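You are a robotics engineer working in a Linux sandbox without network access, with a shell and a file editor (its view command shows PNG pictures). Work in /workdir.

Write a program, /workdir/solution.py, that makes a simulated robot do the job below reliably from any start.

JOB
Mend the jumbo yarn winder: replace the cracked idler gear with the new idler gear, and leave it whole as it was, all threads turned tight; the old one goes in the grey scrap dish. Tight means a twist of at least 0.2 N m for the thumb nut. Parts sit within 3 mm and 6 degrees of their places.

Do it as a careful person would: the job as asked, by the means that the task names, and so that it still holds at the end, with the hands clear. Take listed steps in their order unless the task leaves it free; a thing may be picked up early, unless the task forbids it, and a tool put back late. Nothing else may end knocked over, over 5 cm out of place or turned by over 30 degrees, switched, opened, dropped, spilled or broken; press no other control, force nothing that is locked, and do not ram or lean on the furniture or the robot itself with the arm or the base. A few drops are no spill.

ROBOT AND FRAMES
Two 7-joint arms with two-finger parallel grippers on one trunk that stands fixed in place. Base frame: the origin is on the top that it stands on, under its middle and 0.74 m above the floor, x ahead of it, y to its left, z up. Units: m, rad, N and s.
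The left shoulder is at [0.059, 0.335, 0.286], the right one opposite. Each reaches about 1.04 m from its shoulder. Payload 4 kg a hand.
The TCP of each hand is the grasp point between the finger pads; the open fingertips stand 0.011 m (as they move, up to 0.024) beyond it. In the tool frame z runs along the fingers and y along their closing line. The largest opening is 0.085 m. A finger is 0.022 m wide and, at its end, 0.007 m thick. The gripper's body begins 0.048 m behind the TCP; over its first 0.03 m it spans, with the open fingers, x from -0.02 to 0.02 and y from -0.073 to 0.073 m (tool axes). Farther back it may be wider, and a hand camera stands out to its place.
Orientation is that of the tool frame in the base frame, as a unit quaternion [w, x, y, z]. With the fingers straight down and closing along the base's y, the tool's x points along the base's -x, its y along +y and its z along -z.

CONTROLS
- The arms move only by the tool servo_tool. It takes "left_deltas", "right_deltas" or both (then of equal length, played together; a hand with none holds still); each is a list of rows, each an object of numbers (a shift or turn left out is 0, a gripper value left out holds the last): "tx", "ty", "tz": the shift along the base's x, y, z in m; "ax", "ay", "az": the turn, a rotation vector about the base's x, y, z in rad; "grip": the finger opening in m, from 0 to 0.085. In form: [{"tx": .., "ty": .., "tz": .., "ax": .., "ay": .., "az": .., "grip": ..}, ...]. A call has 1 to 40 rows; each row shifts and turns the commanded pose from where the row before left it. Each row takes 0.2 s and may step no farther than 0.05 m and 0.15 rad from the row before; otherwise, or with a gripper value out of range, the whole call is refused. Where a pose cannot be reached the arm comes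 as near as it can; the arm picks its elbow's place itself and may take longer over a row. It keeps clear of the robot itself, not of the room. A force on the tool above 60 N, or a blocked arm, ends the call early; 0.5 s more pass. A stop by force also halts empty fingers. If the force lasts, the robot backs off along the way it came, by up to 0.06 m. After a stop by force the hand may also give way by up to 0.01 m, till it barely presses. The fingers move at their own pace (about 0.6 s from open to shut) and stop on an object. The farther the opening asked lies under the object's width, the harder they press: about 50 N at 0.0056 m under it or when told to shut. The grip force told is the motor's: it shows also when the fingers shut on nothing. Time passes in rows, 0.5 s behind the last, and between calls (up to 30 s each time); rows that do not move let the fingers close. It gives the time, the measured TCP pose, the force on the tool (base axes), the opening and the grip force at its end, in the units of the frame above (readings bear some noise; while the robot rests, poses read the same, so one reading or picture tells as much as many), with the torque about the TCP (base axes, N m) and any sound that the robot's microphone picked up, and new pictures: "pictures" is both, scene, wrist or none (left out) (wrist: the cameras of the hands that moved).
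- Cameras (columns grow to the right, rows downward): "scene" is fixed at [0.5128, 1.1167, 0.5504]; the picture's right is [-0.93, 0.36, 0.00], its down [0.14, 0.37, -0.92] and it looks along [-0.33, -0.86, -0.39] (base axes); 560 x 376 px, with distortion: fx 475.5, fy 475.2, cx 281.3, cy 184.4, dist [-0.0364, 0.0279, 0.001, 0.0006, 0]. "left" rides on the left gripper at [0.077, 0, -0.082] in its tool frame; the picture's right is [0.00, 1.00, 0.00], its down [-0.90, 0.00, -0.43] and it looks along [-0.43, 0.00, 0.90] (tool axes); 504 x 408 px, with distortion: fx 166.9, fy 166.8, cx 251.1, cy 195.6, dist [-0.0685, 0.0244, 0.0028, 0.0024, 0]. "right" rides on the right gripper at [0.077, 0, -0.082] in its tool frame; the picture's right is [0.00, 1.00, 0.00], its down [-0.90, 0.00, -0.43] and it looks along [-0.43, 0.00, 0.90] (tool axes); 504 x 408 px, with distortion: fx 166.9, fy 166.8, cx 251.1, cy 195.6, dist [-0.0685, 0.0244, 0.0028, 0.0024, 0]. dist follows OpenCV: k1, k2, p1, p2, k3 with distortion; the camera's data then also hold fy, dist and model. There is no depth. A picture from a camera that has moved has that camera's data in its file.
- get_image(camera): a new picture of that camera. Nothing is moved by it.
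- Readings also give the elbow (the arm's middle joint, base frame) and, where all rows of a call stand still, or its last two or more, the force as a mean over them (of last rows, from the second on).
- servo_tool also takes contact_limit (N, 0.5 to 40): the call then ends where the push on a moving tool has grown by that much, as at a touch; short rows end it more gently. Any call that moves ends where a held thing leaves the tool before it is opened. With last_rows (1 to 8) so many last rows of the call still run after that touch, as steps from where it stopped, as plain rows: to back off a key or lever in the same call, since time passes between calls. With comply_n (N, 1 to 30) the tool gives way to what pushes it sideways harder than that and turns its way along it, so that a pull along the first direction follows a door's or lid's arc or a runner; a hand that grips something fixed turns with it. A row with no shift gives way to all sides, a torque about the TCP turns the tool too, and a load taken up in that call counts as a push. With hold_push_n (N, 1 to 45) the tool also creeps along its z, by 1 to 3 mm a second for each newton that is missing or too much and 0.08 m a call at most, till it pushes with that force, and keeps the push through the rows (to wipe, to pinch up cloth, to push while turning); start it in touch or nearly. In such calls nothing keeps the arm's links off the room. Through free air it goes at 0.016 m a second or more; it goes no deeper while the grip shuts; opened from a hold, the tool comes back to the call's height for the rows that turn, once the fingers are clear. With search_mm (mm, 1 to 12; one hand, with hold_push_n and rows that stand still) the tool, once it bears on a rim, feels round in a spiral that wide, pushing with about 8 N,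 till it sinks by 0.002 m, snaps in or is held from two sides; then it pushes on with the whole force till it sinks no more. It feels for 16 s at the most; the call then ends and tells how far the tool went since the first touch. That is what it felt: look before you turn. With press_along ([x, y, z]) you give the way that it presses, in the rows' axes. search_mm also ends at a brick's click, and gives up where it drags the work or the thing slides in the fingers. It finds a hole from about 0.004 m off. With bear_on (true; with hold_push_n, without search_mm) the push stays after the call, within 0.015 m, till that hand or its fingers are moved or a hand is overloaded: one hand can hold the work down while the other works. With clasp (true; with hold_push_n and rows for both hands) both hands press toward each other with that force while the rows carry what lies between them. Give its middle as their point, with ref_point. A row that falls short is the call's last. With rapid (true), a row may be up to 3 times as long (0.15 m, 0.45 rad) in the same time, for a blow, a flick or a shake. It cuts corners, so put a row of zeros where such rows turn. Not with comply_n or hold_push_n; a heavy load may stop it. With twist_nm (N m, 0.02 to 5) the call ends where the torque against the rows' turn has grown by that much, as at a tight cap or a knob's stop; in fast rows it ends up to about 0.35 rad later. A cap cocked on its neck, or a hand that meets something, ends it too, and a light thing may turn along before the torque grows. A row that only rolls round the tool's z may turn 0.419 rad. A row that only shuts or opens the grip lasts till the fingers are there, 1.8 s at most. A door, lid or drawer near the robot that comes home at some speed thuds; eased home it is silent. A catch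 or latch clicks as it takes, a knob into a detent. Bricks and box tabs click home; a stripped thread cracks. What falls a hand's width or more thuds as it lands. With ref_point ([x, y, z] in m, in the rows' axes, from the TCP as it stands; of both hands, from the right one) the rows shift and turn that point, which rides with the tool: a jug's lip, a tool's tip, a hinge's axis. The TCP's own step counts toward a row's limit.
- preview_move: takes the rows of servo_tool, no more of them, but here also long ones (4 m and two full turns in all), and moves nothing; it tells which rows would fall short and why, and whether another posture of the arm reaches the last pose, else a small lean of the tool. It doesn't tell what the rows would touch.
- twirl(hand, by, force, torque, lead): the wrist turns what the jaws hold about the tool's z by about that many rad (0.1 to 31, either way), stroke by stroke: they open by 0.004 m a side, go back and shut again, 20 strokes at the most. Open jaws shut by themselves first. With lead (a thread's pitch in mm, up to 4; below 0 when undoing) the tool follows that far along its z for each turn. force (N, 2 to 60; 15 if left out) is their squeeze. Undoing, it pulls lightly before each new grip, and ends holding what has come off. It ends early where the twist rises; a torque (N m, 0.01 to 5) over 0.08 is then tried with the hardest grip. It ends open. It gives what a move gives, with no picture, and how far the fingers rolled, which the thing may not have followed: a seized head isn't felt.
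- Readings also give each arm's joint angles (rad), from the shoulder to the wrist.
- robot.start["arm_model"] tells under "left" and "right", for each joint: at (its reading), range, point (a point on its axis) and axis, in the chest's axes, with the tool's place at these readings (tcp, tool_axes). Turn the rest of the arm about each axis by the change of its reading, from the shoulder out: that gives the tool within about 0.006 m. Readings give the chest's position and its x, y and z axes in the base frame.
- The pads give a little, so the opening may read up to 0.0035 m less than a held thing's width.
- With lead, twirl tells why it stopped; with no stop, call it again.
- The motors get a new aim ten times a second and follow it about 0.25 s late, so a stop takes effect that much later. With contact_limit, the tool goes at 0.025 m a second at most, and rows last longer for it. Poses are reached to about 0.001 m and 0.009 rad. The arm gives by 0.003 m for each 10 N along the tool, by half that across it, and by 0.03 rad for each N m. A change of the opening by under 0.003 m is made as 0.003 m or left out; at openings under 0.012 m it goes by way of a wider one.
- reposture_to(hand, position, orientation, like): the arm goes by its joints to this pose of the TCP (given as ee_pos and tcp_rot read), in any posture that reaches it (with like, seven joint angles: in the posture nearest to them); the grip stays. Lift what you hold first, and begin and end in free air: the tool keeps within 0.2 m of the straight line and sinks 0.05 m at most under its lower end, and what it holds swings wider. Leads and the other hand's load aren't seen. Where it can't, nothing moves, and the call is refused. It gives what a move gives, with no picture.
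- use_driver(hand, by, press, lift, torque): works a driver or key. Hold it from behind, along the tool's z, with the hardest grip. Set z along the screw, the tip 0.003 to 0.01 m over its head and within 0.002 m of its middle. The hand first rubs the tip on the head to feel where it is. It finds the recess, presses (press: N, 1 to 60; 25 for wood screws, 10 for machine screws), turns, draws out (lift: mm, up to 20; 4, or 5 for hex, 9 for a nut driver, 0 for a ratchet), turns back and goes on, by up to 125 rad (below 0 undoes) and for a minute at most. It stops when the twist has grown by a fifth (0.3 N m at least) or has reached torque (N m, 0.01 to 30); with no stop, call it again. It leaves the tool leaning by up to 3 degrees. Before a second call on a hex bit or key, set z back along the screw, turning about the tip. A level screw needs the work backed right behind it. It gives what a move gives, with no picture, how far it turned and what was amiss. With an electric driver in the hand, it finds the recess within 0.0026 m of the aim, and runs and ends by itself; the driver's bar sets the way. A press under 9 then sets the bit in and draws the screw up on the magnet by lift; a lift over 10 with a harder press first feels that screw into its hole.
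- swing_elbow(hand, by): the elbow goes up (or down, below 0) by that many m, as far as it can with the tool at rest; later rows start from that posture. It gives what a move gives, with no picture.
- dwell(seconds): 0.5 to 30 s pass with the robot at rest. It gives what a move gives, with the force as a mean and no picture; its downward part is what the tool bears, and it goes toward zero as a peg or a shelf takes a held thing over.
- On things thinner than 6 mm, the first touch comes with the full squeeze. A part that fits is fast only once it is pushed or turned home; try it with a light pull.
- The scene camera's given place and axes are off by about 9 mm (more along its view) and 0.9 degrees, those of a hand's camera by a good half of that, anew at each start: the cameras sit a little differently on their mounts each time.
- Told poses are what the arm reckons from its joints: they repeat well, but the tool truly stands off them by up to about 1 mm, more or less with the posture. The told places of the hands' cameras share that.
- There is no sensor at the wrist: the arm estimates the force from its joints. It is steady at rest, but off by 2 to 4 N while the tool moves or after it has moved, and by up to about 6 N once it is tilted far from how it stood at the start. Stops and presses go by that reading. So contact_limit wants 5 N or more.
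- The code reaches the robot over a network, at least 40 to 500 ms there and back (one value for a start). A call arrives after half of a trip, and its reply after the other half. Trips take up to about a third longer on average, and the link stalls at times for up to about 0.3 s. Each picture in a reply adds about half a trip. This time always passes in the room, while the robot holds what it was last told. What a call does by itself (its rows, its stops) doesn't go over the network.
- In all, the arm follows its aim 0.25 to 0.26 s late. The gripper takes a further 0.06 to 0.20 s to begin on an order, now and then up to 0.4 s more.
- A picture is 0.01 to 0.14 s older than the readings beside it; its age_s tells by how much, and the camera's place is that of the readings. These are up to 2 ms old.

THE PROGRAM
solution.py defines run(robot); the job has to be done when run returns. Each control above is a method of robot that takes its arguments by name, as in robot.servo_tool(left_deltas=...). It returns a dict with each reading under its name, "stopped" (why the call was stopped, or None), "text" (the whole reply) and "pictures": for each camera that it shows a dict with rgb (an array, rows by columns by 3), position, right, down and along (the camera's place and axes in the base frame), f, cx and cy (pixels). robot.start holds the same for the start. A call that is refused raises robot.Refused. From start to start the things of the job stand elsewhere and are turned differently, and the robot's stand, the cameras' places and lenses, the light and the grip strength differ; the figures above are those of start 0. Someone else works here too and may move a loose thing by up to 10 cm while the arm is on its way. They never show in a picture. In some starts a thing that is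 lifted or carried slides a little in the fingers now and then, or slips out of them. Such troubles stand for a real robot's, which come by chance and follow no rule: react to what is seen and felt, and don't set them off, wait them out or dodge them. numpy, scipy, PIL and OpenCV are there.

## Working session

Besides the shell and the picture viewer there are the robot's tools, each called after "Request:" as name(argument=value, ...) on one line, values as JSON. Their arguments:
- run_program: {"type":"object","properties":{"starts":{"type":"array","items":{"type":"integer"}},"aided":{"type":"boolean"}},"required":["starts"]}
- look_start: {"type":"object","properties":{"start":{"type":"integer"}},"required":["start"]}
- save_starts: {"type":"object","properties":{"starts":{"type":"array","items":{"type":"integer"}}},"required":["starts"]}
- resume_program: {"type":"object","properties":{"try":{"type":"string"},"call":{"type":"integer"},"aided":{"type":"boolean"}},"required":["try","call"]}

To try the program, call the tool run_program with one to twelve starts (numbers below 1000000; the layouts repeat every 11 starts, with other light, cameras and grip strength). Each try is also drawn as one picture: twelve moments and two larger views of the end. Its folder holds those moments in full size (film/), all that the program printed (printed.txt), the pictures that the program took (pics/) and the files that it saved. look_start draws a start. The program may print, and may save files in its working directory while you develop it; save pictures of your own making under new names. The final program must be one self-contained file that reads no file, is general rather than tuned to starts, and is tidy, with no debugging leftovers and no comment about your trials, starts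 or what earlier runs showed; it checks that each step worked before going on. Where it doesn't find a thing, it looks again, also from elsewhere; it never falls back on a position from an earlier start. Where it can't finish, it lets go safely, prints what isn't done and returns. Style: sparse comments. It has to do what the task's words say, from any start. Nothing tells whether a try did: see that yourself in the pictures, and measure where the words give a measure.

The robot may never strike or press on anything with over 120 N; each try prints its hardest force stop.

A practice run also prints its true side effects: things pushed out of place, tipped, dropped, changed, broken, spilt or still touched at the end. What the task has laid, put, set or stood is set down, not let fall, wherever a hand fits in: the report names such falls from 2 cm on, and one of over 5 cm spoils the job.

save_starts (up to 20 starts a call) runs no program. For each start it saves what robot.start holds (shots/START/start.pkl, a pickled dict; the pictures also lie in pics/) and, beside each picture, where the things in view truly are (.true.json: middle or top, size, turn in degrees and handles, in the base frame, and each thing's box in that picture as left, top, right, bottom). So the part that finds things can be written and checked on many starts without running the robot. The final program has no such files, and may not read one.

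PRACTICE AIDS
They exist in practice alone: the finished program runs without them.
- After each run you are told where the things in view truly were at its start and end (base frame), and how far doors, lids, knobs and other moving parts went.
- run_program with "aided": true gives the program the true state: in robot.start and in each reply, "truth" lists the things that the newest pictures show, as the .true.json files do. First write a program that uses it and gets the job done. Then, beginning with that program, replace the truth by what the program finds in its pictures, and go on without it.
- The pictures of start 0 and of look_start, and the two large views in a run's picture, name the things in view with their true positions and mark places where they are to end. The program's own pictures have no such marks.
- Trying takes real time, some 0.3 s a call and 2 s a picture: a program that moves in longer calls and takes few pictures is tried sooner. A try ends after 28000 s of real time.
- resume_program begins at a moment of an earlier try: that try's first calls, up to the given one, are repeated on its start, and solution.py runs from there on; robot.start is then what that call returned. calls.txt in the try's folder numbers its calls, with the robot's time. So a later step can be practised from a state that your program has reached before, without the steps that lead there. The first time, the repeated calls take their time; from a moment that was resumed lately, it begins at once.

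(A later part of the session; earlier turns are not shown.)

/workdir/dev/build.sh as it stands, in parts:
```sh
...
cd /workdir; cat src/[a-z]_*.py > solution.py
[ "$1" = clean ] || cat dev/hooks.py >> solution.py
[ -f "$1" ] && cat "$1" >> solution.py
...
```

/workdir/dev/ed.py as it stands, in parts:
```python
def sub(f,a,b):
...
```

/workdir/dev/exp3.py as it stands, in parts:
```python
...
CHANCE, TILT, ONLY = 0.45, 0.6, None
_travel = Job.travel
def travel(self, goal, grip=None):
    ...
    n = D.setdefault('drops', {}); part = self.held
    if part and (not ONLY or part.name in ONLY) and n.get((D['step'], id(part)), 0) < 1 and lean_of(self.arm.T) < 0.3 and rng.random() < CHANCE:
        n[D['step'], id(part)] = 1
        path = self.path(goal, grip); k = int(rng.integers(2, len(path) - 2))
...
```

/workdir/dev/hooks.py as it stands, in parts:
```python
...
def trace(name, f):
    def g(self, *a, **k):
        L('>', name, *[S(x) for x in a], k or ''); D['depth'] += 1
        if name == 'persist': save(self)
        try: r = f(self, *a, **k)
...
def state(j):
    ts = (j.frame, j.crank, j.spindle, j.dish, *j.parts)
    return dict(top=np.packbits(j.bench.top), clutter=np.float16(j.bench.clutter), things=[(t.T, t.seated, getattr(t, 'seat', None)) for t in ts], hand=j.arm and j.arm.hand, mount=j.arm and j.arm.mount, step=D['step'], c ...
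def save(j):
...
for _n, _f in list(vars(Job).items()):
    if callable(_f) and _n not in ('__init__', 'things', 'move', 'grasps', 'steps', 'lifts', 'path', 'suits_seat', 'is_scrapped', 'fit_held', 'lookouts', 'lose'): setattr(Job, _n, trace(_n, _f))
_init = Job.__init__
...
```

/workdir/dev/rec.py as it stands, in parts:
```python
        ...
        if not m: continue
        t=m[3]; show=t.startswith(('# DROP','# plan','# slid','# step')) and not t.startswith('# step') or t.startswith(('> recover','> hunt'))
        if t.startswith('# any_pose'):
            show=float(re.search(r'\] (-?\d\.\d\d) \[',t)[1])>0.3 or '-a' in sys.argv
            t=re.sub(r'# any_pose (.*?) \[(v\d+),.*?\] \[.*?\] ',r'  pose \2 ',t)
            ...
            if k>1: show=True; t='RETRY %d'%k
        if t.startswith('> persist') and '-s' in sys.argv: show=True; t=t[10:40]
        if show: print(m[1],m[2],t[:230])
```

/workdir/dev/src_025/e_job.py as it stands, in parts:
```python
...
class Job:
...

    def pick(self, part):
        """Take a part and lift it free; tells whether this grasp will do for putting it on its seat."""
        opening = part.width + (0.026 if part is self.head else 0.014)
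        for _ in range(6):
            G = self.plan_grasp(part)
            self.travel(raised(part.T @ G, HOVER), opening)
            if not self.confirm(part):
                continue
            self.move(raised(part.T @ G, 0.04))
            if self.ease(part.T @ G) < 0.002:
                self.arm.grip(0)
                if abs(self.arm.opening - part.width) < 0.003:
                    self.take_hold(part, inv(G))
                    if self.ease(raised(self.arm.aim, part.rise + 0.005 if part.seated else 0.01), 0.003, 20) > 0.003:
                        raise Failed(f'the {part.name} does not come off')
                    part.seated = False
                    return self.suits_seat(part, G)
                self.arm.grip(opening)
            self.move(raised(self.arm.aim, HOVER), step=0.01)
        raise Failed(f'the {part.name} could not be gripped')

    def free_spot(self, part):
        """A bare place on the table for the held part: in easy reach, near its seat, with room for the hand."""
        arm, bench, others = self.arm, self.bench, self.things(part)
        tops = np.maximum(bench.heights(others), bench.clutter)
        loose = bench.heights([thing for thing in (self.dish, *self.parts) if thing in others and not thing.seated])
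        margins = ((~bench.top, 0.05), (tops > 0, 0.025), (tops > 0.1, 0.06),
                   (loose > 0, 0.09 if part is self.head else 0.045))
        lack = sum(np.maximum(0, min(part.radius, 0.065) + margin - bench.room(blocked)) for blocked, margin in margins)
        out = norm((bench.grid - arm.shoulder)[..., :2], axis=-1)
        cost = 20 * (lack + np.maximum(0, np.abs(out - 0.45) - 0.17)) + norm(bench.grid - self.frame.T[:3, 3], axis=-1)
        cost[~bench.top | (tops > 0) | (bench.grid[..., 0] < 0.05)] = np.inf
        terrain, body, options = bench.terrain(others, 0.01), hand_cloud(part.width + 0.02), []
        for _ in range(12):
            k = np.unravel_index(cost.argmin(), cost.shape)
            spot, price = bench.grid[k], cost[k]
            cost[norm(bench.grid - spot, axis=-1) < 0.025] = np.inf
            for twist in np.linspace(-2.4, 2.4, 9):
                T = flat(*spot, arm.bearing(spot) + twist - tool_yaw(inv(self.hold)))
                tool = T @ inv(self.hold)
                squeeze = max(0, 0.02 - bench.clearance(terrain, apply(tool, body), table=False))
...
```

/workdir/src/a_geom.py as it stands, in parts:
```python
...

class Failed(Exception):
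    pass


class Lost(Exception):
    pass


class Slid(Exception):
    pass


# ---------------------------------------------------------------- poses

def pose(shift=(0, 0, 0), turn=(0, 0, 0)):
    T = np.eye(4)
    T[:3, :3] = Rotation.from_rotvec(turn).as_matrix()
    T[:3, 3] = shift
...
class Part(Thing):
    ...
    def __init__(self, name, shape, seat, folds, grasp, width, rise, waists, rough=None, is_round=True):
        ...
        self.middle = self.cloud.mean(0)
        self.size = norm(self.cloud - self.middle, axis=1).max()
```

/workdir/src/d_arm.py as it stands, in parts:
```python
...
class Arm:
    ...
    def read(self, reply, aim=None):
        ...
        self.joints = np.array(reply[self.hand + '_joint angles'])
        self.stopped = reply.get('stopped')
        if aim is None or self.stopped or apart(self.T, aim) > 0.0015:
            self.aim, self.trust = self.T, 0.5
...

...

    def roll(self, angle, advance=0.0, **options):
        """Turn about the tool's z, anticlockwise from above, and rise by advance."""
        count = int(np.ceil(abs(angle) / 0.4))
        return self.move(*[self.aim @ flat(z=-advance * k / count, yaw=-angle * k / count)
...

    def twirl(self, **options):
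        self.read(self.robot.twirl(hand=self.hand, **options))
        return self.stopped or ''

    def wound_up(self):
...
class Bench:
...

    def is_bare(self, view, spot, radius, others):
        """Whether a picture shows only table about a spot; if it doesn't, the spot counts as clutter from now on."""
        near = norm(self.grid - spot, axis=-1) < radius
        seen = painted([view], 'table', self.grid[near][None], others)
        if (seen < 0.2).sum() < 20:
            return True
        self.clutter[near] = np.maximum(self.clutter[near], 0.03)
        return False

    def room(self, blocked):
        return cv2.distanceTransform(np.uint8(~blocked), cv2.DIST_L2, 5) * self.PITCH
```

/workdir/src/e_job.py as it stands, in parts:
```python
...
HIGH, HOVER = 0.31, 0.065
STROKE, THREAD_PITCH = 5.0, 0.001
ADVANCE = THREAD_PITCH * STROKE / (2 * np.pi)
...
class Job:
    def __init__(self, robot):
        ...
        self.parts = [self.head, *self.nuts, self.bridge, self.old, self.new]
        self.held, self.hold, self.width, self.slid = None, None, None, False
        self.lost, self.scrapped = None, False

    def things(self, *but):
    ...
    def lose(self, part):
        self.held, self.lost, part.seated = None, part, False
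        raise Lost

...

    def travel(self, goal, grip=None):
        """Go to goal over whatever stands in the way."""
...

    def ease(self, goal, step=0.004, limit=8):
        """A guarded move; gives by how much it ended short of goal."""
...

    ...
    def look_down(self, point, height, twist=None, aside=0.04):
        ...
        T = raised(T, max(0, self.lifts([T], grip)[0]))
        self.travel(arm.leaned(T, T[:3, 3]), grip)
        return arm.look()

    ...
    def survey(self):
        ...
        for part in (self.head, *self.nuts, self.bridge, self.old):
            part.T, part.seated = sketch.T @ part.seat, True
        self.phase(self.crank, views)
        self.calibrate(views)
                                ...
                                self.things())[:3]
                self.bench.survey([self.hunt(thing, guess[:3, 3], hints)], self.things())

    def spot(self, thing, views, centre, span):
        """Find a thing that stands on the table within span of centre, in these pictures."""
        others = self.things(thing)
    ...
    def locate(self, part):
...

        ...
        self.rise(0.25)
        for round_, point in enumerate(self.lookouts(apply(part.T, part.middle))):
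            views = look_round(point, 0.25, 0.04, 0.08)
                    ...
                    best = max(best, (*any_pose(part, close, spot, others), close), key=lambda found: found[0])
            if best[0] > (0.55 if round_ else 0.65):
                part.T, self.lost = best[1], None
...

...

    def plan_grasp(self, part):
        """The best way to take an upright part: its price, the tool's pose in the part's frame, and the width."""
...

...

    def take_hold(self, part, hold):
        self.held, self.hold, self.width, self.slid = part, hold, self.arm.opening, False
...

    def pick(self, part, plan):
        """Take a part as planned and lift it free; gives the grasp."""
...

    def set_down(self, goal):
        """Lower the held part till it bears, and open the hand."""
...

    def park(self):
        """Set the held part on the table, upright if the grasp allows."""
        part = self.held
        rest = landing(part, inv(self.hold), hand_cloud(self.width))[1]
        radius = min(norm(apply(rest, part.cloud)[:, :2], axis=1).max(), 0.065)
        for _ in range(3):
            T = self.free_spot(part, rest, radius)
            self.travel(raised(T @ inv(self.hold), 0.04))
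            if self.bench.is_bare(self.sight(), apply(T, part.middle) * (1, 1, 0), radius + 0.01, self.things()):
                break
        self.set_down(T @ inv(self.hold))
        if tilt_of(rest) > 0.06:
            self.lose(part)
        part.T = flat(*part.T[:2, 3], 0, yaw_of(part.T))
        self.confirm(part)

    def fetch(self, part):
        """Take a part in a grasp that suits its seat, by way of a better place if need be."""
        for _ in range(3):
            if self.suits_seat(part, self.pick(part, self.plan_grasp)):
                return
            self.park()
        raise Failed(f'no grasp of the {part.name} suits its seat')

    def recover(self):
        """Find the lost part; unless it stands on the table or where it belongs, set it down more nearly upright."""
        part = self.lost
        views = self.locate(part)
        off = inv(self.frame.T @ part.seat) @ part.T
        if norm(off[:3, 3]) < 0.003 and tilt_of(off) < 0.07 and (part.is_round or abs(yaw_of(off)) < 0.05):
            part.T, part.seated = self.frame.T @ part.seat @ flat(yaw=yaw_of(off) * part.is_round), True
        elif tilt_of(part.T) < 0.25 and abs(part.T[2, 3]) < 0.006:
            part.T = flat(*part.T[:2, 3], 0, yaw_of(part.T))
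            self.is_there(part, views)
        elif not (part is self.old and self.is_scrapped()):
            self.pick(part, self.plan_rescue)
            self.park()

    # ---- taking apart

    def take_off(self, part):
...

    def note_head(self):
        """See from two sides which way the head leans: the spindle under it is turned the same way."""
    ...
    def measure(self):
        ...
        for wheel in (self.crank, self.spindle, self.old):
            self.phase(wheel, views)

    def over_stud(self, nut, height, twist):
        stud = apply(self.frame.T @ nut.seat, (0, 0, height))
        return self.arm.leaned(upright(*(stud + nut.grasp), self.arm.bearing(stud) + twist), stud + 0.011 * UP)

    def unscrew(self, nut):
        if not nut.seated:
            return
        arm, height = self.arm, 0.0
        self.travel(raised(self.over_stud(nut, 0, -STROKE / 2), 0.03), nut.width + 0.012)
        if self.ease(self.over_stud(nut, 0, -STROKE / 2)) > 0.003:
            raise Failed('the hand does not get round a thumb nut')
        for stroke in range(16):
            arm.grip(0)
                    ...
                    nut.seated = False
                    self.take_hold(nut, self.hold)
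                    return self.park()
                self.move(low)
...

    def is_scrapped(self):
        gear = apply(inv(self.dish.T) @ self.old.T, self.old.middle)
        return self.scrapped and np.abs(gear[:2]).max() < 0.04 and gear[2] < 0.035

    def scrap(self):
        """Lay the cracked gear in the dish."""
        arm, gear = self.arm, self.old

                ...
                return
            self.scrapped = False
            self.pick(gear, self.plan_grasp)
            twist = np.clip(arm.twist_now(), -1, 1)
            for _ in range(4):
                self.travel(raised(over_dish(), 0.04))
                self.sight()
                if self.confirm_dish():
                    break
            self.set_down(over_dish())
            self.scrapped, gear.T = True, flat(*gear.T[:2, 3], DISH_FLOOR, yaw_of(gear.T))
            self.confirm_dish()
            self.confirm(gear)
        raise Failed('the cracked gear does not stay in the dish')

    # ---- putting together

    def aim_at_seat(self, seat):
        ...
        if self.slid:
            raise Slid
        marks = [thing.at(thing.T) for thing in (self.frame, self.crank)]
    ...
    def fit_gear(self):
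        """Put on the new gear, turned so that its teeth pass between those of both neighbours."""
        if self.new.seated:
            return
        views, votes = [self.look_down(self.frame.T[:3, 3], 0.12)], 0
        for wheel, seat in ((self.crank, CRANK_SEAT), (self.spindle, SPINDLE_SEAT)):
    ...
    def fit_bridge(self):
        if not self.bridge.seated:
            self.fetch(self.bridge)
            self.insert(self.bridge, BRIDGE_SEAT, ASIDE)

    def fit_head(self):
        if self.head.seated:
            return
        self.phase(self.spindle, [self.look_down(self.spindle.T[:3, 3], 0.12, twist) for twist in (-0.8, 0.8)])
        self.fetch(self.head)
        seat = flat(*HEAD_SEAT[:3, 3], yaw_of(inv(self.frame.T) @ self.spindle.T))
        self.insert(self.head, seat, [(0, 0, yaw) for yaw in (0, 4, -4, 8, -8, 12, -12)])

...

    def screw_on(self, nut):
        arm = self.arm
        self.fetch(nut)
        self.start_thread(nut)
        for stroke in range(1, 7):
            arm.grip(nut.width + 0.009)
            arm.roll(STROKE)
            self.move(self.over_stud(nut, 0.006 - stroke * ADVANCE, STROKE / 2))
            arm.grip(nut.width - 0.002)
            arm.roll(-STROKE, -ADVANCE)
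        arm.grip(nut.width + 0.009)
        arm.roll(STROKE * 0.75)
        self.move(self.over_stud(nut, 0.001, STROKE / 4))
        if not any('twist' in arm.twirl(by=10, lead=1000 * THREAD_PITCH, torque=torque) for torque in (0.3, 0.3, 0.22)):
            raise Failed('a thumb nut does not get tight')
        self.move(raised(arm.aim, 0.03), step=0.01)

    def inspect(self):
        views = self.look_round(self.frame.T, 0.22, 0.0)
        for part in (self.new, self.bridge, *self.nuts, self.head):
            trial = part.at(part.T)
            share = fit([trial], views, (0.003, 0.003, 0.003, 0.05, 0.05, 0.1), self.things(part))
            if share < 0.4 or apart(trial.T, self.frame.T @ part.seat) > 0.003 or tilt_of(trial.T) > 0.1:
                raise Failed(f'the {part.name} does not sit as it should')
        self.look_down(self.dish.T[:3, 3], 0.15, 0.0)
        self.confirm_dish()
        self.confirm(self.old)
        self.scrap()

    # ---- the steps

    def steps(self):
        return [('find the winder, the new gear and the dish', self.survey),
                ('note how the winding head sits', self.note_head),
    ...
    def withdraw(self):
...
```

```bash
cd /workdir && grep -h "\. twirl" runs/025*/log.txt | sed -E 's/ F \[.*\] Tz/ Tz/; s/ q \[.*ez[0-9.]+//' | cut -c1-330 | head -20; grep -h -B3 -A1 "\. twirl" runs/025_start10/log.txt | sed -E 's/ q \[.*ez[0-9.]+//' | cut -c1-200; cat runs/025_start9/printed.txt; ls runs/025_start9 | grep -v pkl
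```

```text
 620.5 c248     . twirl 0 {'by': 10, 'lead': 1.0, 'torque': 0.3} (519.8 186.4 87.1 y-49.2 t0.3) w40.3 g0 Tz -0.08 fingers rolled: 2.531 | strokes: 3 | stopped: the twist at the wrist rose to the torque asked for
 776.8 c323     . twirl 0 {'by': 10, 'lead': 1.0, 'torque': 0.3} (420.0 186.2 87.7 y-69.2 t0.1) w40.8 g0 Tz -0.1 fingers rolled: 2.601 | strokes: 3 | stopped: the twist at the wrist rose to the torque asked for
 788.9 c326     . twirl 0 {'by': 10, 'lead': 1.0, 'torque': 0.3} (224.7 -465.9 87.3 y-55.3 t1.8) w40.5 g0 Tz -0.28 fingers rolled: 2.443 | strokes: 4 | stopped: the twist at the wrist rose to the torque asked for
1007.1 c419     . twirl 0 {'by': 10, 'lead': 1.0, 'torque': 0.3} (295.1 -394.1 87.7 y-95.3 t0.4) w39.9 g0 Tz -0.11 fingers rolled: 5.637 | strokes: 4 | stopped: the twist at the wrist rose to the torque asked for
 596.6 c251     . twirl 0 {'by': 10, 'lead': 1.0, 'torque': 0.3} (270.4 537.0 86.4 y7.9 t0.3) w40.4 g0 Tz 0.05 fingers rolled: 2.618 | strokes: 3 | stopped: the twist at the wrist rose to the torque asked for
 748.8 c326     . twirl 0 {'by': 10, 'lead': 1.0, 'torque': 0.3} (170.0 537.0 87.0 y10.4 t0.2) w40.4 g0 Tz -0.06 fingers rolled: 2.81 | strokes: 3 | stopped: the twist at the wrist rose to the torque asked for
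 649.2 c247     . twirl 0 {'by': 10, 'lead': 1.0, 'torque': 0.3} (519.9 187.0 88.1 y-86.8 t0.3) w40.5 g0 Tz 0.17 fingers rolled: 3.264 | strokes: 4 | stopped: the twist at the wrist rose to the torque asked for
 818.1 c322     . twirl 0 {'by': 10, 'lead': 1.0, 'torque': 0.3} (420.4 186.1 88.6 y-76.0 t0.2) w40.7 g0 Tz 0.07 fingers rolled: 2.723 | strokes: 3 | stopped: the twist at the wrist rose to the torque asked for
 648.7 c246     . twirl 0 {'by': 10, 'lead': 1.0, 'torque': 0.3} (269.9 536.3 87.1 y24.2 t0.4) w40.3 g0 Tz 0.06 fingers rolled: 2.496 | strokes: 3 | stopped: the twist at the wrist rose to the torque asked for
 815.7 c321     . twirl 0 {'by': 10, 'lead': 1.0, 'torque': 0.3} (170.3 536.8 87.6 y29.5 t0.1) w39.5 g0 Tz 0.24 fingers rolled: 2.566 | strokes: 3 | stopped: the twist at the wrist rose to the torque asked for
 604.9 c244     . twirl 0 {'by': 10, 'lead': 1.0, 'torque': 0.3} (520.2 188.1 87.4 y14.8 t0.6) w40.3 g0 Tz -0.07 fingers rolled: 2.531 | strokes: 4 | stopped: the twist at the wrist rose to the torque asked for
 761.1 c319     . twirl 0 {'by': 10, 'lead': 1.0, 'torque': 0.3} (419.1 187.8 87.7 y-58.3 t0.3) w40.7 g0 Tz -0.28 fingers rolled: 2.601 | strokes: 3 | stopped: the twist at the wrist rose to the torque asked for
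 594.4 c262     . twirl 0 {'by': 10, 'lead': 1.0, 'torque': 0.3} (269.5 536.8 86.9 y24.0 t0.3) w40.3 g0 Tz -0.16 fingers rolled: 2.496 | strokes: 3 | stopped: the twist at the wrist rose to the torque asked for
 752.5 c337     . twirl 0 {'by': 10, 'lead': 1.0, 'torque': 0.3} (170.1 536.6 86.3 y-17.9 t0.3) w40.7 g0 Tz -0.03 fingers rolled: 5.62 | strokes: 4 | stopped: the twist at the wrist rose to the torque asked for
 593.0 c249     . twirl 0 {'by': 10, 'lead': 1.0, 'torque': 0.3} (269.4 536.7 87.9 y4.5 t0.0) w39.6 g0 Tz -0.09 fingers rolled: 2.74 | strokes: 3 | stopped: the twist at the wrist rose to the torque asked for
 741.5 c324     . twirl 0 {'by': 10, 'lead': 1.0, 'torque': 0.3} (170.1 536.7 87.0 y15.5 t0.2) w40.4 g0 Tz -0.2 fingers rolled: 2.688 | strokes: 3 | stopped: the twist at the wrist rose to the torque asked for
 602.4 c246     > over_stud thumb nut 0.001 1.25 
 602.4 c246     < over_stud (520.1 186.1 88.5 y54.5 t0.0) 
 603.4 c247     . servo 1  (519.7 185.9 88.1 y54.4 t0.2) w35.6 g0 F [-2.1, 2.1, -2.0] Tz -0.2 
 620.5 c248     . twirl 0 {'by': 10, 'lead': 1.0, 'torque': 0.3} (519.8 186.4 87.1 y-49.2 t0.3) w40.3 g0 F [-0.8, 1.4, -0.5] Tz -0.08 fingers rolled: 2.531 | strokes: 3 | stopped: the twist at the wri
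 622.2 c250     . servo 1  (519.8 186.4 87.2 y-49.2 t0.3) w26.8 g51 F [-0.4, 1.5, -0.5] Tz 0.05 
--
 758.5 c321     > over_stud thumb nut 0.001 1.25 
 758.5 c321     < over_stud (420.1 186.2 88.5 y50.1 t0.0) 
 759.4 c322     . servo 1  (420.3 186.4 88.2 y49.9 t0.3) w35.9 g0 F [-1.0, 3.0, -0.8] Tz -0.05 
 776.8 c323     . twirl 0 {'by': 10, 'lead': 1.0, 'torque': 0.3} (420.0 186.2 87.7 y-69.2 t0.1) w40.8 g0 F [-1.5, 0.9, -1.7] Tz -0.1 fingers rolled: 2.601 | strokes: 3 | stopped: the twist at the wris
 778.1 c324     . servo 3  (419.9 186.7 118.2 y-69.2 t0.1) w40.8 g0 F [-2.3, 1.0, -1.9] Tz -0.16 
Stopped because the winding head was not found. Not done: put back the winding head; check the result
t 833.2 looks 65
calls.txt
film
film.png
log.txt
pics
printed.txt
solution.py
```

```bash
cd /workdir && cp -r src dev/src_027 && cat dev/ed.py && cat > /tmp/e1.py <<'E'
from ed import *
between('a','class Failed','# ---------------------------------------------------------------- poses','''class Failed(Exception):
    pass


class Hemmed(Failed):
    """The hand has no room to take a part."""

    def __init__(self, part):
        super().__init__(f'the hand does not get at the {part.name}')
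        self.part = part


class Anew(Exception):
    """A part has got away or does not sit right in the fingers: the step has to begin again."""


''')
sub('a','''        self.size = norm(self.cloud - self.middle, axis=1).max()
''','''        self.size = norm(self.cloud - self.middle, axis=1).max()

    def centre(self):
        return apply(self.T, self.middle)

    def stands(self):
        return tilt_of(self.T) < 0.25 and abs(self.T[2, 3]) < 0.006
''')
s=open('src/e_job.py').read().replace('raise Lost','raise Anew').replace('raise Slid','raise Anew').replace('Failed, Lost, self','Failed, Anew, self'); open('src/e_job.py','w').write(s)
sub('e','''        self.held, self.hold, self.width, self.slid = None, None, None, False
        self.lost, self.scrapped = None, False
''','''        for part in self.parts:
            part.seated = part is not self.new
        self.held, self.hold, self.width, self.slid = None, None, None, False
        self.lost, self.scrapped, self.tight = None, False, set()
        self.surveyed = self.measured = self.inspected = False
''')
sub('e','''            part.T, part.seated = sketch.T @ part.seat, True
''','''            part.T = sketch.T @ part.seat
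''')
sub('e','''                self.bench.survey([self.hunt(thing, guess[:3, 3], hints)], self.things())
''','''                self.bench.survey([self.hunt(thing, guess[:3, 3], hints)], self.things())
        self.note_head()
        self.surveyed = True
''')
sub('e','self.lookouts(apply(part.T, part.middle))','self.lookouts(part.centre())')
sub('e','(0.55 if round_ else 0.65)','(0.62 if round_ else 0.7)')
between('e','    def plan_grasp','    def take_hold','''    def plan_grasp(self, part, missed):
        """The best way to take a part: the tool's pose in the part's frame, and the width between the fingers."""
        if not part.seated and (len(missed) > 1 or not part.stands()):
            return self.plan_rescue(part, missed)
        arm, body, options = self.arm, hand_cloud(part.width + 0.014), []
        terrain = self.bench.terrain(self.things(part), 0.005)
        for k in range(1 if part.seated else part.folds):
            T = part.T @ flat(yaw=2 * np.pi * k / part.folds)
            for side, leanings in enumerate(self.grasps(part)):
                usable = [G for G in leanings if arm.reaches(T @ G)]
                fitting = next((G for G in usable if self.suits_seat(part, G)), None)
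                for G in usable[:1] if fitting is None else [fitting]:
                    twist = abs(arm.twist(T @ G))
                    clearance = 1 if part.seated else self.bench.clearance(terrain, apply(T @ G, body), table=False)
                    cost = (2 * (fitting is None) + 3 * lean_of(G) + 0.5 * side + 0.1 * twist
                            + 20 * max(0, twist - 2.65))
                    if clearance > 0.002:
                        options.append((cost, T, G))
        if not options:
            return self.plan_rescue(part, missed)
        _, part.T, G = min(options, key=lambda option: option[0])
        return G, part.width

    def plan_rescue(self, part, missed):
        """The grasp from which a part that lies anyhow can be set down most nearly upright, unlike those missed."""
        terrain, options = self.bench.terrain(self.things(), 0.0025, zoom=4), []
        for waist, width in part.waists:
            body = hand_cloud(width + 0.014) + (fingertip(width) - fingertip(width + 0.014)) * UP
            for G, cover in waist_grasps(part, waist, width):
                tool = part.T @ G
                if cover > 0.15 and (clearance := self.bench.clearance(terrain, apply(tool, body))) > 0.0008:
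                    cost = (landing(part, G, body)[0] + 0.5 * lean_of(tool) ** 2 + self.arm.strain(tool)
                            + 2 * abs(tool[2, 1]) - 1.5 * cover - 50 * min(clearance, 0.004)
                            + sum(max(0, 1 - norm(rotvec(inv(T) @ tool)) - 20 * apart(T, tool)) for T in missed))
                    options.append((cost, G, width))
        cost, G, width = min(options, key=lambda option: option[0], default=(np.inf, None, None))
        if np.isinf(cost):
            raise Hemmed(part)
        return G, width

''')
between('e','    def pick','    def set_down','''    def pick(self, part):
        """Take a part and lift it free; gives the grasp."""
        missed = []
        while len(missed) < 6:
            G, width = self.plan_grasp(part, missed)
            opening = width + (0.026 if part is self.head and lean_of(G) < 0.2 else 0.014)
            missed.append(part.T @ G)
            if not self.gets_to(raised(part.T @ G, HOVER), opening):
                continue
            self.confirm(part)
            if self.move(raised(part.T @ G, 0.04)) and self.ease(part.T @ G) < 0.002:
                self.arm.grip(0)
                if abs(self.arm.opening - width) < 0.003:
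                    self.take_hold(part, inv(G))
                    on_winder = part.seated or apply(part.T, part.cloud)[:, 2].min() > 0.01
                    if self.ease(raised(self.arm.aim, part.rise + 0.005 if on_winder else 0.01), 0.003, 20) > 0.003:
                        raise Failed(f'the {part.name} does not come off')
                    part.seated = False
                    return G
                self.arm.grip(opening)
            self.move(raised(self.arm.aim, HOVER), step=0.01)
        raise Hemmed(part)

    def free_spot(self, part, rest, radius):
        """A bare place on the table for the held part: in easy reach, by a short, low way, and far from the edges."""
        arm, bench, others = self.arm, self.bench, self.things(part)
        tops = np.maximum(bench.heights(others), bench.clutter)
        loose = bench.heights([thing for thing in (self.dish, *self.parts) if thing in others and not thing.seated])
        margins = ((~bench.top, 0.05), (tops > 0, 0.025), (tops > 0.1, 0.06),
                   (loose > 0, 0.09 if part is self.head else 0.045))
        lack = sum(np.maximum(0, radius + margin - bench.room(blocked)) for blocked, margin in margins)
        out, home = norm((bench.grid - arm.shoulder)[..., :2], axis=-1), (self.frame.T @ part.seat)[:3, 3]
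        cost = (20 * (lack + np.maximum(0, np.abs(out - 0.44) - 0.19)) + np.maximum(0, 0.25 - bench.room(~bench.top))
                + sum(norm((bench.grid - end)[..., :2], axis=-1) for end in (home, part.centre())) / 2)
        cost[~bench.top | (tops > 0) | (bench.grid[..., 0] < 0.05)] = np.inf
        terrain, hurdles = bench.terrain(others, 0.01), bench.terrain(others, radius + 0.015)
        body, options = hand_cloud(self.width + 0.02), []
        for _ in range(40):
            k = np.unravel_index(cost.argmin(), cost.shape)
            spot = bench.grid[k]
            price = cost[k] + 10 * norm(spot - home) * hurdles[bench.index(np.linspace(spot, home), hurdles)].mean()
            cost[norm(bench.grid - spot, axis=-1) < 0.03] = np.inf
            for twist in np.linspace(-2.4, 2.4, 13):
                T = flat(*spot, arm.bearing(spot) + twist - tool_yaw(rest @ inv(self.hold))) @ rest
                tools = [T @ inv(self.hold)]
                if tilt_of(rest) > 1:  # it is to be taken again from the far side
                    tools.append(turned(tools[0], np.pi * UP, spot))
                squeeze = max(0.02 - bench.clearance(terrain, apply(tool, body), table=False) for tool in tools)
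                options.append((price + 20 * max(0, squeeze) + sum(map(arm.strain, tools))
                                + 0.01 * abs(twist - arm.twist_now()), T))
        cost, T = min(options, key=lambda option: option[0])
        if np.isinf(cost):
            raise Failed('there is no room on the table')
        return T

''')
between('e','    def travel','    def ease','''    def gets_to(self, goal, grip=None):
        """Go to goal over whatever stands in the way; false if the arm does not arrive."""
        for again in (False, True):
            if self.arm.wound_up() and (again or not self.held):
                self.rise(0.36)
                self.arm.unwind()
            if self.move(*self.path(goal, grip), step=0.04, grip=grip):
                return True
        return False

    def travel(self, goal, grip=None):
        if not self.gets_to(goal, grip):
            raise Failed('the arm does not get where it should')

''')
sub('e','''        self.travel(arm.leaned(T, T[:3, 3]), grip)
        return arm.look()''','''        self.gets_to(arm.leaned(T, T[:3, 3]), grip)
        return arm.look()''')
between('e','    def park','    def note_head','''    def park(self):
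        """Set the held part on the table, upright if the grasp allows."""
        part = self.held
        rest = landing(part, inv(self.hold), hand_cloud(self.width))[1]
        radius = min(norm(apply(rest, part.cloud)[:, :2], axis=1).max(), 0.065)
        for _ in range(4):
            T = self.free_spot(part, rest, radius)
            spot = apply(T, part.middle) * (1, 1, 0)
            if (self.gets_to(raised(T @ inv(self.hold), 0.04))
                    and self.bench.is_bare(self.sight(), spot, radius + 0.01, self.things())):
                break
            self.bench.avoid(spot, radius + 0.01)
        self.set_down(T @ inv(self.hold))
        if tilt_of(rest) > 0.06:
            self.lose(part)
        part.T = flat(*part.T[:2, 3], 0, yaw_of(part.T))
        self.confirm(part)

    def fetch(self, part):
        """Take a part in a grasp that suits its seat; from another, it has to be set down first."""
        if not self.suits_seat(part, self.pick(part)):
            raise Anew

    def put_aside(self, part):
        if part.seated and part in self.nuts:
            self.unscrew(part)
        else:
            self.pick(part)
        self.park()

    def recover(self):
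        """Find the lost part, and note if it is where it belongs or stands on the table."""
        part = self.lost
        views = self.locate(part)
        off = inv(self.frame.T @ part.seat) @ part.T
        if norm(off[:3, 3]) < 0.003 and tilt_of(off) < 0.07 and (part.is_round or abs(yaw_of(off)) < 0.05):
            part.T, part.seated = self.frame.T @ part.seat @ flat(yaw=yaw_of(off) * part.is_round), True
        elif part.stands():
            part.T = flat(*part.T[:2, 3], 0, yaw_of(part.T))
            self.is_there(part, views)

    def make_way(self, part):
        """Move what keeps the hand from a part: the nearest loose part, or else the topmost one on the winder."""
        gaps = {other: norm((other.centre() - part.centre())[:2]) - other.radius for other in self.parts
                if other is not part and not (other is self.old and self.is_scrapped())}
        near = sorted((other for other in gaps if gaps[other] < 0.075), key=gaps.get)
        movable = [other for other in near if not other.seated] or [other for other in gaps if other.seated]
        if part.seated or not near:
            raise Hemmed(part)
        self.put_aside(movable[0])

    # ---- taking apart

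''')
sub('e','''            self.phase(wheel, views)

    def over_stud''','''            self.phase(wheel, views)
        self.measured = True

    def over_stud''')
sub('e','''        if not nut.seated:
            return
        arm, height = self.arm, 0.0
''','''        arm, height = self.arm, 0.0
        self.tight.discard(nut)
''')
sub('e','''                    self.take_hold(nut, self.hold)
                    return self.park()''','''                    return self.take_hold(nut, self.hold)''')
between('e','    def is_scrapped','    def scrap','''    def is_scrapped(self):
        if not self.scrapped:
            return False
        gear = apply(inv(self.dish.T), self.old.centre())
        return np.abs(gear[:2]).max() < 0.04 and gear[2] < 0.035

''')
between('e','''        for _ in range(3):
            if self.is_scrapped():''','    # ---- putting together','''        self.scrapped = False
        self.pick(gear)
        twist = np.clip(arm.twist_now(), -1, 1)
        for _ in range(4):
            self.travel(raised(over_dish(), 0.04))
            self.sight()
            if self.confirm_dish():
                break
        self.set_down(over_dish())
        self.scrapped, gear.T = True, flat(*gear.T[:2, 3], DISH_FLOOR, yaw_of(gear.T))
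        self.confirm_dish()
        self.confirm(gear)

''')
sub('e','''        if self.new.seated:
            return
''','')
sub('e','''        if not self.bridge.seated:
            self.fetch(self.bridge)
            self.insert(self.bridge, BRIDGE_SEAT, ASIDE)''','''        self.fetch(self.bridge)
        self.insert(self.bridge, BRIDGE_SEAT, ASIDE)''')
sub('e','''        if self.head.seated:
            return
''','')
sub('e','(0, 4, -4, 8, -8, 12, -12)','(0, 4, -4, 8, -8, 18, -18, 36, -36)')
s=open('src/e_job.py').read(); s=s[:s.index('    def screw_on')]+'''    def screw_on(self, nut):
        arm = self.arm
        self.fetch(nut)
        self.start_thread(nut)
        for stroke in range(1, 7):
            arm.grip(nut.width + 0.009)
            arm.roll(STROKE)
            self.move(self.over_stud(nut, 0.006 - stroke * ADVANCE, STROKE / 2))
            arm.grip(nut.width - 0.002)
            arm.roll(-STROKE, -ADVANCE)
        arm.grip(nut.width + 0.012)
        self.move(raised(arm.aim, 0.03), step=0.01)

    def tighten(self, nut):
        """Turn a nut home, then feel with the hardest grip what twist it bears."""
        arm, twist = self.arm, 0.0
        for _ in range(4):
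            self.reach_round(nut, 0.001, STROKE / 4)
            arm.twirl(by=10, lead=1000 * THREAD_PITCH, torque=0.3)
            arm.grip(0)
            rest = arm.torque
            arm.roll(-0.35, step=0.035, twist_nm=0.32)
            twist = arm.torque - rest
            arm.grip(nut.width + 0.012)
            self.move(raised(arm.aim, 0.03), step=0.01)
            if twist > TIGHT:
                return self.tight.add(nut)
        raise Failed(f'a thumb nut bears only {twist:.2f} N m')

    def inspect(self):
        views = self.look_round(self.frame.T, 0.22, 0.0)
        for part in (self.new, self.bridge, *self.nuts, self.head):
            trial = part.at(part.T)
            share = fit([trial], views, (0.003, 0.003, 0.003, 0.05, 0.05, 0.1), self.things(part))
            if share < 0.3 or apart(trial.T, self.frame.T @ part.seat) > 0.003 or tilt_of(trial.T) > 0.1:
                raise Failed(f'the {part.name} does not sit as it should')
        self.look_down(self.dish.T[:3, 3], 0.15, 0.0)
        self.confirm_dish()
        self.confirm(self.old)
        self.inspected = self.is_scrapped()

    # ---- the steps

    def steps_left(self):
        """What remains to be done, in its order: each step's words, its action and what that acts on."""
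        head, bridge, opened, mended = self.head, self.bridge, not self.old.seated, self.new.seated
        fallen = [part for part in self.parts if not part.seated and part in self.things(self.held)
                  and not part.stands() and not (part is self.old and self.is_scrapped())]
        steps = [(not self.held, 'set down what the hand holds', self.park),
                 (not self.lost, 'find the part that got away', self.recover),
                 *[(False, f'stand up the {part.name}', self.put_aside, part) for part in fallen],
                 (self.surveyed, 'find the winder, the new gear and the dish', self.survey),
                 (opened or not head.seated, 'take off the winding head', self.put_aside, head),
                 (self.measured, 'measure the winder', self.measure),
                 *[(opened or not nut.seated, 'take off a thumb nut', self.put_aside, nut) for nut in self.nuts],
                 (opened or not bridge.seated, 'take off the gear bridge', self.put_aside, bridge),
                 (self.is_scrapped(), 'put the cracked gear in the dish', self.scrap),
                 (mended, 'put on the new gear', self.fit_gear),
                 (mended and bridge.seated, 'put back the gear bridge', self.fit_bridge),
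                 *[(mended and nut.seated, 'put back a thumb nut', self.screw_on, nut) for nut in self.nuts],
                 *[(nut in self.tight, 'tighten a thumb nut', self.tighten, nut) for nut in self.nuts[::-1]],
                 (mended and head.seated, 'put back the winding head', self.fit_head),
                 (self.inspected, 'check the result', self.inspect)]
        return [step for done, *step in steps if not done]

    def attempt(self, action, *args):
        with suppress(Anew):
            try:
                action(*args)
            except Hemmed as trouble:
                self.make_way(trouble.part)

    def work(self):
        for _ in range(90):
            if not (steps := self.steps_left()):
                return
            self.attempt(*steps[0][1:])
        raise Failed('a part keeps slipping or does not go onto its seat')

    def withdraw(self):
        with suppress(Failed, Anew, self.robot.Refused):
            if self.held:
                self.park()
        with suppress(Failed, self.robot.Refused):
            if self.arm and not self.held:
                self.arm.grip(max(self.arm.opening, 0.04))
                self.rise(HIGH)


def run(robot):
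    job = Job(robot)
    try:
        job.work()
    except (Failed, robot.Refused) as reason:
        print(f'Stopped because {reason}. Not done:', '; '.join(step[0] for step in job.steps_left()))
    job.withdraw()
'''; open('src/e_job.py','w').write(s)
sub('e','''        self.travel(raised(self.over_stud(nut, 0, -STROKE / 2), 0.03), nut.width + 0.012)
        if self.ease(self.over_stud(nut, 0, -STROKE / 2)) > 0.003:
            raise Failed('the hand does not get round a thumb nut')
''','''        self.reach_round(nut, 0, -STROKE / 2)
''')
sub('e','''    def unscrew(self''','''    def reach_round(self, nut, height, twist):
        goal = self.over_stud(nut, height, twist)
        self.travel(raised(goal, 0.03), nut.width + 0.012)
        if self.ease(goal) > 0.003:
            raise Failed('the hand does not get round a thumb nut')

    def unscrew(self''')
sub('e','STROKE, THREAD_PITCH = 5.0, 0.001','STROKE, THREAD_PITCH, TIGHT = 5.0, 0.001, 0.22')
sub('d','''    def roll(self, angle, advance=0.0, **options):''','''    def roll(self, angle, advance=0.0, step=0.4, **options):''')
sub('d','abs(angle) / 0.4','abs(angle) / step')
sub('d','''        self.stopped = reply.get('stopped')
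''','''        self.torque = reply[self.hand + '_wrist_torque'][2]
        self.stopped = reply.get('stopped')
''')
sub('d','''        self.read(self.robot.twirl(hand=self.hand, **options))
        return self.stopped or \'\'
''','''        self.read(self.robot.twirl(hand=self.hand, **options))
''')
between('d','    def is_bare','    def room','''    def is_bare(self, view, spot, radius, others):
        """Whether a picture shows only table about a spot."""
        near = self.grid[norm(self.grid - spot, axis=-1) < radius]
        return (painted([view], 'table', near[None], others) < 0.2).sum() < 20

    def avoid(self, spot, radius):
        self.clutter = np.maximum(self.clutter, np.float32(0.03) * (norm(self.grid - spot, axis=-1) < radius))

''')
E
dev/py /tmp/e1.py && grep -n "Lost\|Slid\|persist" src/*.py; grep -h -A3 "twist_nm" runs/*/log.txt | sed -E 's/ q \[.*ez[0-9.]+//' | cut -c1-220 | head -20; grep -h -A12 "> unscrew" runs/025_start10/log.txt | grep " \. "| sed -E 's/ q \[.*ez[0-9.]+//' | cut -c1-220 | head
```

```text
def sub(f,a,b):
    f='/workdir/src/'+{'a':'a_geom','b':'b_models','c':'c_vision','d':'d_arm','e':'e_job'}[f]+'.py' if len(f)==1 else '/workdir/'+f
    s=open(f).read(); assert s.count(a)==1,(f,s.count(a),a); open(f,'w').write(s.replace(a,b))
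def between(f,a,z,b):
    f='/workdir/src/'+{'a':'a_geom','b':'b_models','c':'c_vision','d':'d_arm','e':'e_job'}[f]+'.py' if len(f)==1 else '/workdir/'+f
    s=open(f).read(); assert s.count(a)==1,(f,s.count(a),a); i=s.index(a); j=s.index(z,i) if z else len(s); open(f,'w').write(s[:i]+b+s[j:])
 117.0 c40       . servo 40  (517.1 183.1 121.0 y-140.0 t0.2) w38.7 g0 F [-1.3, 2.2, -0.4] Tz -0.15 
 118.8 c41       . servo 5  (520.0 186.1 118.3 y-160.1 t0.2) w38.7 g0 F [-1.2, 1.9, -0.3] Tz -0.01 
 121.1 c42       . servo 8 {'contact_limit': 8} (519.6 185.8 88.3 y-160.1 t0.2) w38.7 g0 F [-1.6, 1.7, -0.5] Tz 0.04 
 122.5 c43     . servo 1  (519.4 185.8 88.3 y-160.7 t0.3) w26.8 g51 F [-1.5, 1.4, 1.1] Tz 0.02 
 127.2 c44     . servo 13  (519.2 186.9 88.6 y126.5 t0.0) w26.8 g51 F [-2.5, 4.7, -3.7] Tz -0.09 
 248.2 c91       . servo 25  (420.4 187.1 117.2 y-164.8 t0.2) w39.3 g0 F [-2.0, 1.2, -1.2] Tz -0.02 
 250.6 c92       . servo 8 {'contact_limit': 8} (420.8 186.8 87.6 y-164.8 t0.1) w39.3 g0 F [-1.9, 1.7, -0.4] Tz 0.07 
 251.9 c93     . servo 1  (421.1 186.6 87.7 y-164.8 t0.2) w27.3 g51 F [-1.6, 0.7, -0.5] Tz 0.07 
 256.6 c94     . servo 13  (420.3 185.3 88.1 y122.0 t0.3) w26.8 g50 F [-4.1, 1.1, -2.6] Tz -0.14 
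 257.8 c95     . servo 1  (420.8 187.2 89.7 y121.6 t0.3) w36.4 g0 F [-1.8, 2.2, -1.2] Tz -0.11 
```

```bash
cd /workdir && cat > /tmp/e1.py <<'E'
from ed import *
sub('e','''            rest = arm.torque
            arm.roll(-0.35, step=0.035, twist_nm=0.32)
            twist = arm.torque - rest
            arm.grip(nut.width + 0.012)
''','''            arm.roll(-0.35, step=0.035, twist_nm=0.32)
            loaded = arm.torque
            arm.grip(nut.width + 0.012)
            twist = loaded - arm.torque
''')
sub('e','''        arm, twist = self.arm, 0.0
        for _ in range(4):
            self.reach_round''','''        arm = self.arm
        for _ in range(4):
            self.reach_round''')
sub('dev/hooks.py',"if name == 'persist': save(self)","if name == 'attempt': save(self)")
sub('dev/hooks.py',"'grasps', 'steps', ","'grasps', 'steps_left', 'work', 'travel', 'over_stud', ")
sub('dev/hooks.py',"scrapped=j.scrapped)","scrapped=j.scrapped, tight=[n in j.tight for n in j.nuts], flags=(j.surveyed, j.measured), lost=j.lost and j.parts.index(j.lost), held=bool(j.held))")
for f in ('dev/rec.py','dev/odd.py'):
    s=open(f).read().replace('> persist','> attempt'); open(f,'w').write(s)
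sub('dev/rec.py',"('> recover','> hunt')","('> recover','> hunt','> make_way')")
sub('dev/rec.py',"[1])>0.3 or","[1])>0.6 or")
s=open('dev/exp3.py').read().replace('Job.travel','Job.gets_to').replace("(D['step'], id(part))","id(part)").replace("n[D['step'], id(part)]","n[id(part)]"); open('dev/exp3.py','w').write(s)
E
dev/py /tmp/e1.py && dev/build.sh && awk 'length>120{print FILENAME": "FNR}' src/*.py; dev/py dev/maps.py 025_start9 >/dev/null; cat > /tmp/t.py <<'E'
from maps import *
ims=[]
for r in ('025_start9','025_start10','025_start12'):
    j=load(r,3); j.head.T=j.frame.T@j.head.seat; lines=[]
    for p in (j.head,*j.nuts,j.bridge):
        G=j.plan_grasp(p,[])[0] if p not in j.nuts else upright(*p.grasp,0)
        j.held,j.hold,j.width,p.seated=p,inv(G),p.width,False; j.arm.aim=p.T@G; a=p.T[:3,3]
        rest=landing(p,G,hand_cloud(j.width))[1]; t=time.time()
        p.T=j.free_spot(p,rest,min(norm(apply(rest,p.cloud)[:,:2],axis=1).max(),.065)); lines.append([a,p.T[:3,3]]); print(p.name,p.T[:3,3].round(3),round(norm(p.T[:2,3]-a[:2]),3),round(time.time()-t,1))
    ims.append(draw(j,lines))
grid(ims,3)
E
dev/py /tmp/t.py
```

```text
src/d_arm.py: 121
src/e_job.py: 11
winding head [ 0.067  0.582 -0.   ] 0.153 0.3
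thumb nut [0.23  0.725 0.   ] 0.192 0.3
thumb nut [0.09 0.69 0.  ] 0.172 0.3
gear bridge [ 0.127  0.786 -0.   ] 0.265 0.3
winding head [ 0.315  0.251 -0.   ] 0.156 0.3
thumb nut [0.48  0.375 0.   ] 0.194 0.3
thumb nut [0.345 0.355 0.   ] 0.185 0.3
gear bridge [ 0.464 -0.075 -0.   ] 0.261 0.3
winding head [ 0.313 -0.233 -0.   ] 0.23 0.3
thumb nut [ 0.34 -0.35  0.  ] 0.163 0.3
thumb nut [ 0.415 -0.265  0.   ] 0.177 0.3
gear bridge [ 0.545 -0.29  -0.   ] 0.319 0.3
```

View /tmp/m.png

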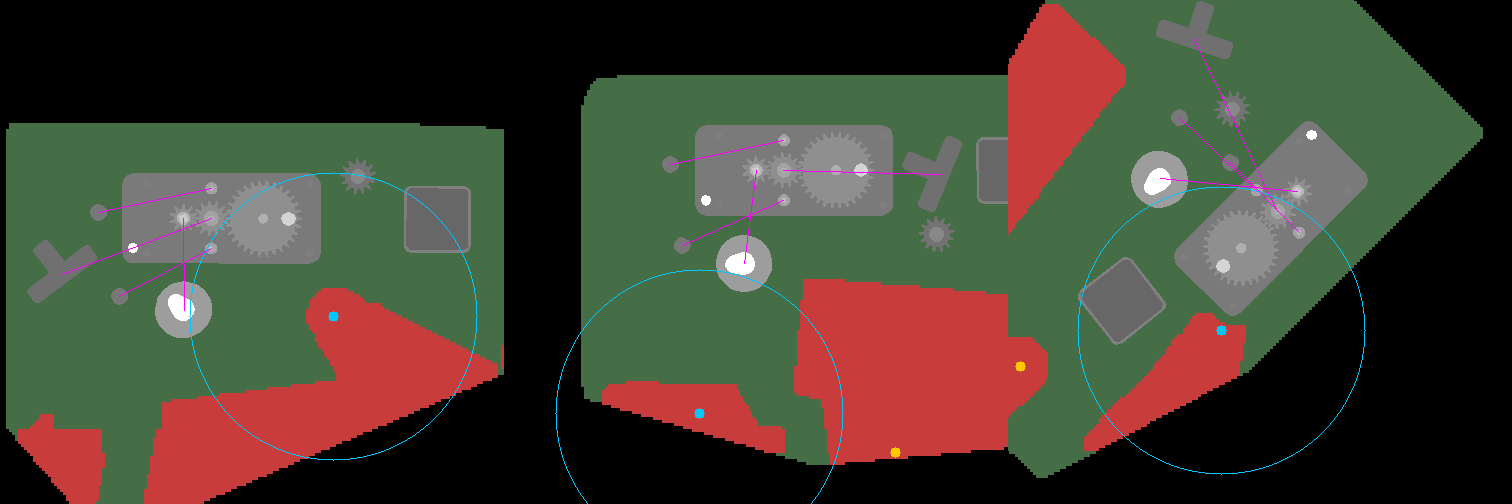

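```bash
cd /workdir && cat > dev/carry.py <<'E'
from maps import *
ims=[]
def show(j,p,goal,tag):
    t=time.time(); P=j.path(goal,None); c=np.array([(T@j.hold)[:3,3] for T in P]); tops=j.bench.heights(j.things(p)); fall=c[:,2]-tops[j.bench.index(c,tops)]
    print('%-14s %s len %3.0f top %3.0f meanfall %3.0f tw %.1f>%.1f %.2fs'%(p.name,tag,1e3*norm(np.diff(c[:,:2],axis=0),axis=1).sum(),1e3*c[:,2].max(),1e3*fall.mean(),j.arm.twist_now(),j.arm.twist(goal),time.time()-t),(c[::2,2]*100).round().astype(int)); lines.append(c)
def at(j,T): j.arm.aim=j.arm.T=T; j.arm.joints[6]=j.arm.roll_sign*j.arm.twist(T)
for r in ('025_start9','025_start10','025_start12'):
    j=load(r,3); j.head.T=j.frame.T@j.head.seat; lines=[]; print(r)
    for p in (j.head,*j.nuts,j.bridge):
        G=j.plan_grasp(p,[])[0] if p not in j.nuts else inv(p.T)@j.over_stud(p,0,2.5)
        j.held,j.hold,j.width,p.seated=p,inv(G),p.width,False; j.arm.opening=p.width; p.T=raised(p.T,p.rise+.005); at(j,p.T@G)
        rest=landing(p,G,hand_cloud(j.width))[1]; t=time.time()
        T=j.free_spot(p,rest,min(norm(apply(rest,p.cloud)[:,:2],axis=1).max(),.065)); print('%.1fs'%(time.time()-t),end=' '); show(j,p,raised(T@G,.04),'out'); p.T=flat(*T[:2,3],0,yaw_of(T))
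    ims.append(draw(j,lines)); j.old.T=j.dish.T; j.old.seated=False
    for p in (j.new,j.bridge,*j.nuts,j.head):
        j.held=None; G=j.plan_grasp(p,[])[0]; j.held,j.hold,j.width=p,inv(G),p.width; j.arm.opening=p.width; at(j,raised(p.T@G,.01))
        goal=raised(j.frame.T@p.seat@G,p.rise+.012) if p not in j.nuts else j.over_stud(p,.018,2.5)
        if p is j.new: goal=j.arm.leaned(upright(*goal[:3,3],j.arm.bearing(goal[:3,3])),goal[:3,3])
        show(j,p,goal,'in '); p.T=j.frame.T@p.seat; p.seated=True
grid(ims,3)
E
dev/py dev/carry.py
```

```text
025_start9
0.3s winding head   out len 148 top  91 meanfall  51 tw -2.3>-2.4 0.02s [9 9 9 9 5 4]
0.3s thumb nut      out len 193 top 121 meanfall  72 tw 2.5>0.4 0.02s [ 8  8  8  9  9 10 12 11 10  4]
0.3s thumb nut      out len 172 top  85 meanfall  58 tw 2.5>2.4 0.02s [8 8 8 6 6 8 4]
0.3s gear bridge    out len 255 top 167 meanfall 125 tw -2.5>-2.4 0.02s [13 15 17 17 17 17 15 11  4]
new gear       in  len 261 top  90 meanfall  34 tw -0.0>0.0 0.02s [3 3 4 4 7 7 8 9 7]
gear bridge    in  len 255 top 167 meanfall 124 tw -2.4>-2.5 0.02s [11 13 17 17 17 17 17 13  9]
thumb nut      in  len 193 top 121 meanfall  69 tw -0.1>2.5 0.02s [ 7  9 12 12 11  9  9  9  8  8  8  8]
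thumb nut      in  len 172 top 127 meanfall  88 tw 0.4>2.5 0.02s [10 11 13 13 13 11 10  8  8]
winding head   in  len 148 top  91 meanfall  47 tw -2.4>-2.3 0.02s [3 5 9 9 9 9]
025_start10
0.3s winding head   out len 156 top  91 meanfall  43 tw -1.1>-1.2 0.02s [9 9 9 5 4 4]
0.3s thumb nut      out len 193 top 109 meanfall  73 tw 2.5>1.6 0.02s [ 8  8  9 10 11 11 11]
0.3s thumb nut      out len 185 top 150 meanfall  96 tw 2.5>1.6 0.02s [ 8  8 11 15 15 13 11]
0.3s gear bridge    out len 261 top  99 meanfall  63 tw -1.3>-1.2 0.02s [ 9  9  9 10 10 10 10  8  6]
new gear       in  len 276 top  98 meanfall  46 tw -0.2>0.0 0.02s [ 2  2  4  8 10 10  8  9  9]
gear bridge    in  len 261 top  99 meanfall  63 tw -1.2>-1.3 0.02s [ 6  8 10 10 10 10  9  9  9]
thumb nut      in  len 193 top 109 meanfall  67 tw 1.0>2.5 0.02s [ 8 10 11 10  9  8  8]
thumb nut      in  len 185 top  95 meanfall  67 tw 0.3>2.5 0.02s [6 8 9 9 9 9 8 8 8 8]
winding head   in  len 156 top  91 meanfall  35 tw -1.2>-1.1 0.02s [1 3 5 9 9 9]
025_start12
0.3s winding head   out len 236 top  91 meanfall  46 tw 0.0>2.0 0.02s [9 9 9 9 9 9 9 9 5 1 1 1 4 4]
0.3s thumb nut      out len 164 top  88 meanfall  38 tw 2.5>0.8 0.02s [8 8 9 9 9 9 7]
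0.3s thumb nut      out len 177 top  80 meanfall  43 tw 2.5>2.0 0.02s [8 8 8 4 4 4 4]
0.3s gear bridge    out len 319 top  93 meanfall  54 tw -0.3>-0.4 0.02s [9 9 9 9 9 7 4 4 2 4 4]
new gear       in  len 186 top  90 meanfall  44 tw 0.2>0.0 0.02s [1 3 5 8 9 9 9]
gear bridge    in  len 319 top  93 meanfall  47 tw -0.4>-0.3 0.02s [1 1 1 1 5 9 9 9 9 9 9]
thumb nut      in  len 164 top  87 meanfall  34 tw 0.1>2.5 0.02s [5 7 8 8 8 9 9 8 8 8]
thumb nut      in  len 177 top  80 meanfall  50 tw 0.1>2.5 0.02s [4 6 6 6 6 4 7 8 8 8 8]
winding head   in  len 236 top  91 meanfall  38 tw 2.0>0.0 0.02s [1 1 1 1 3 7 9 9 9 9 9 9 9 9]
```

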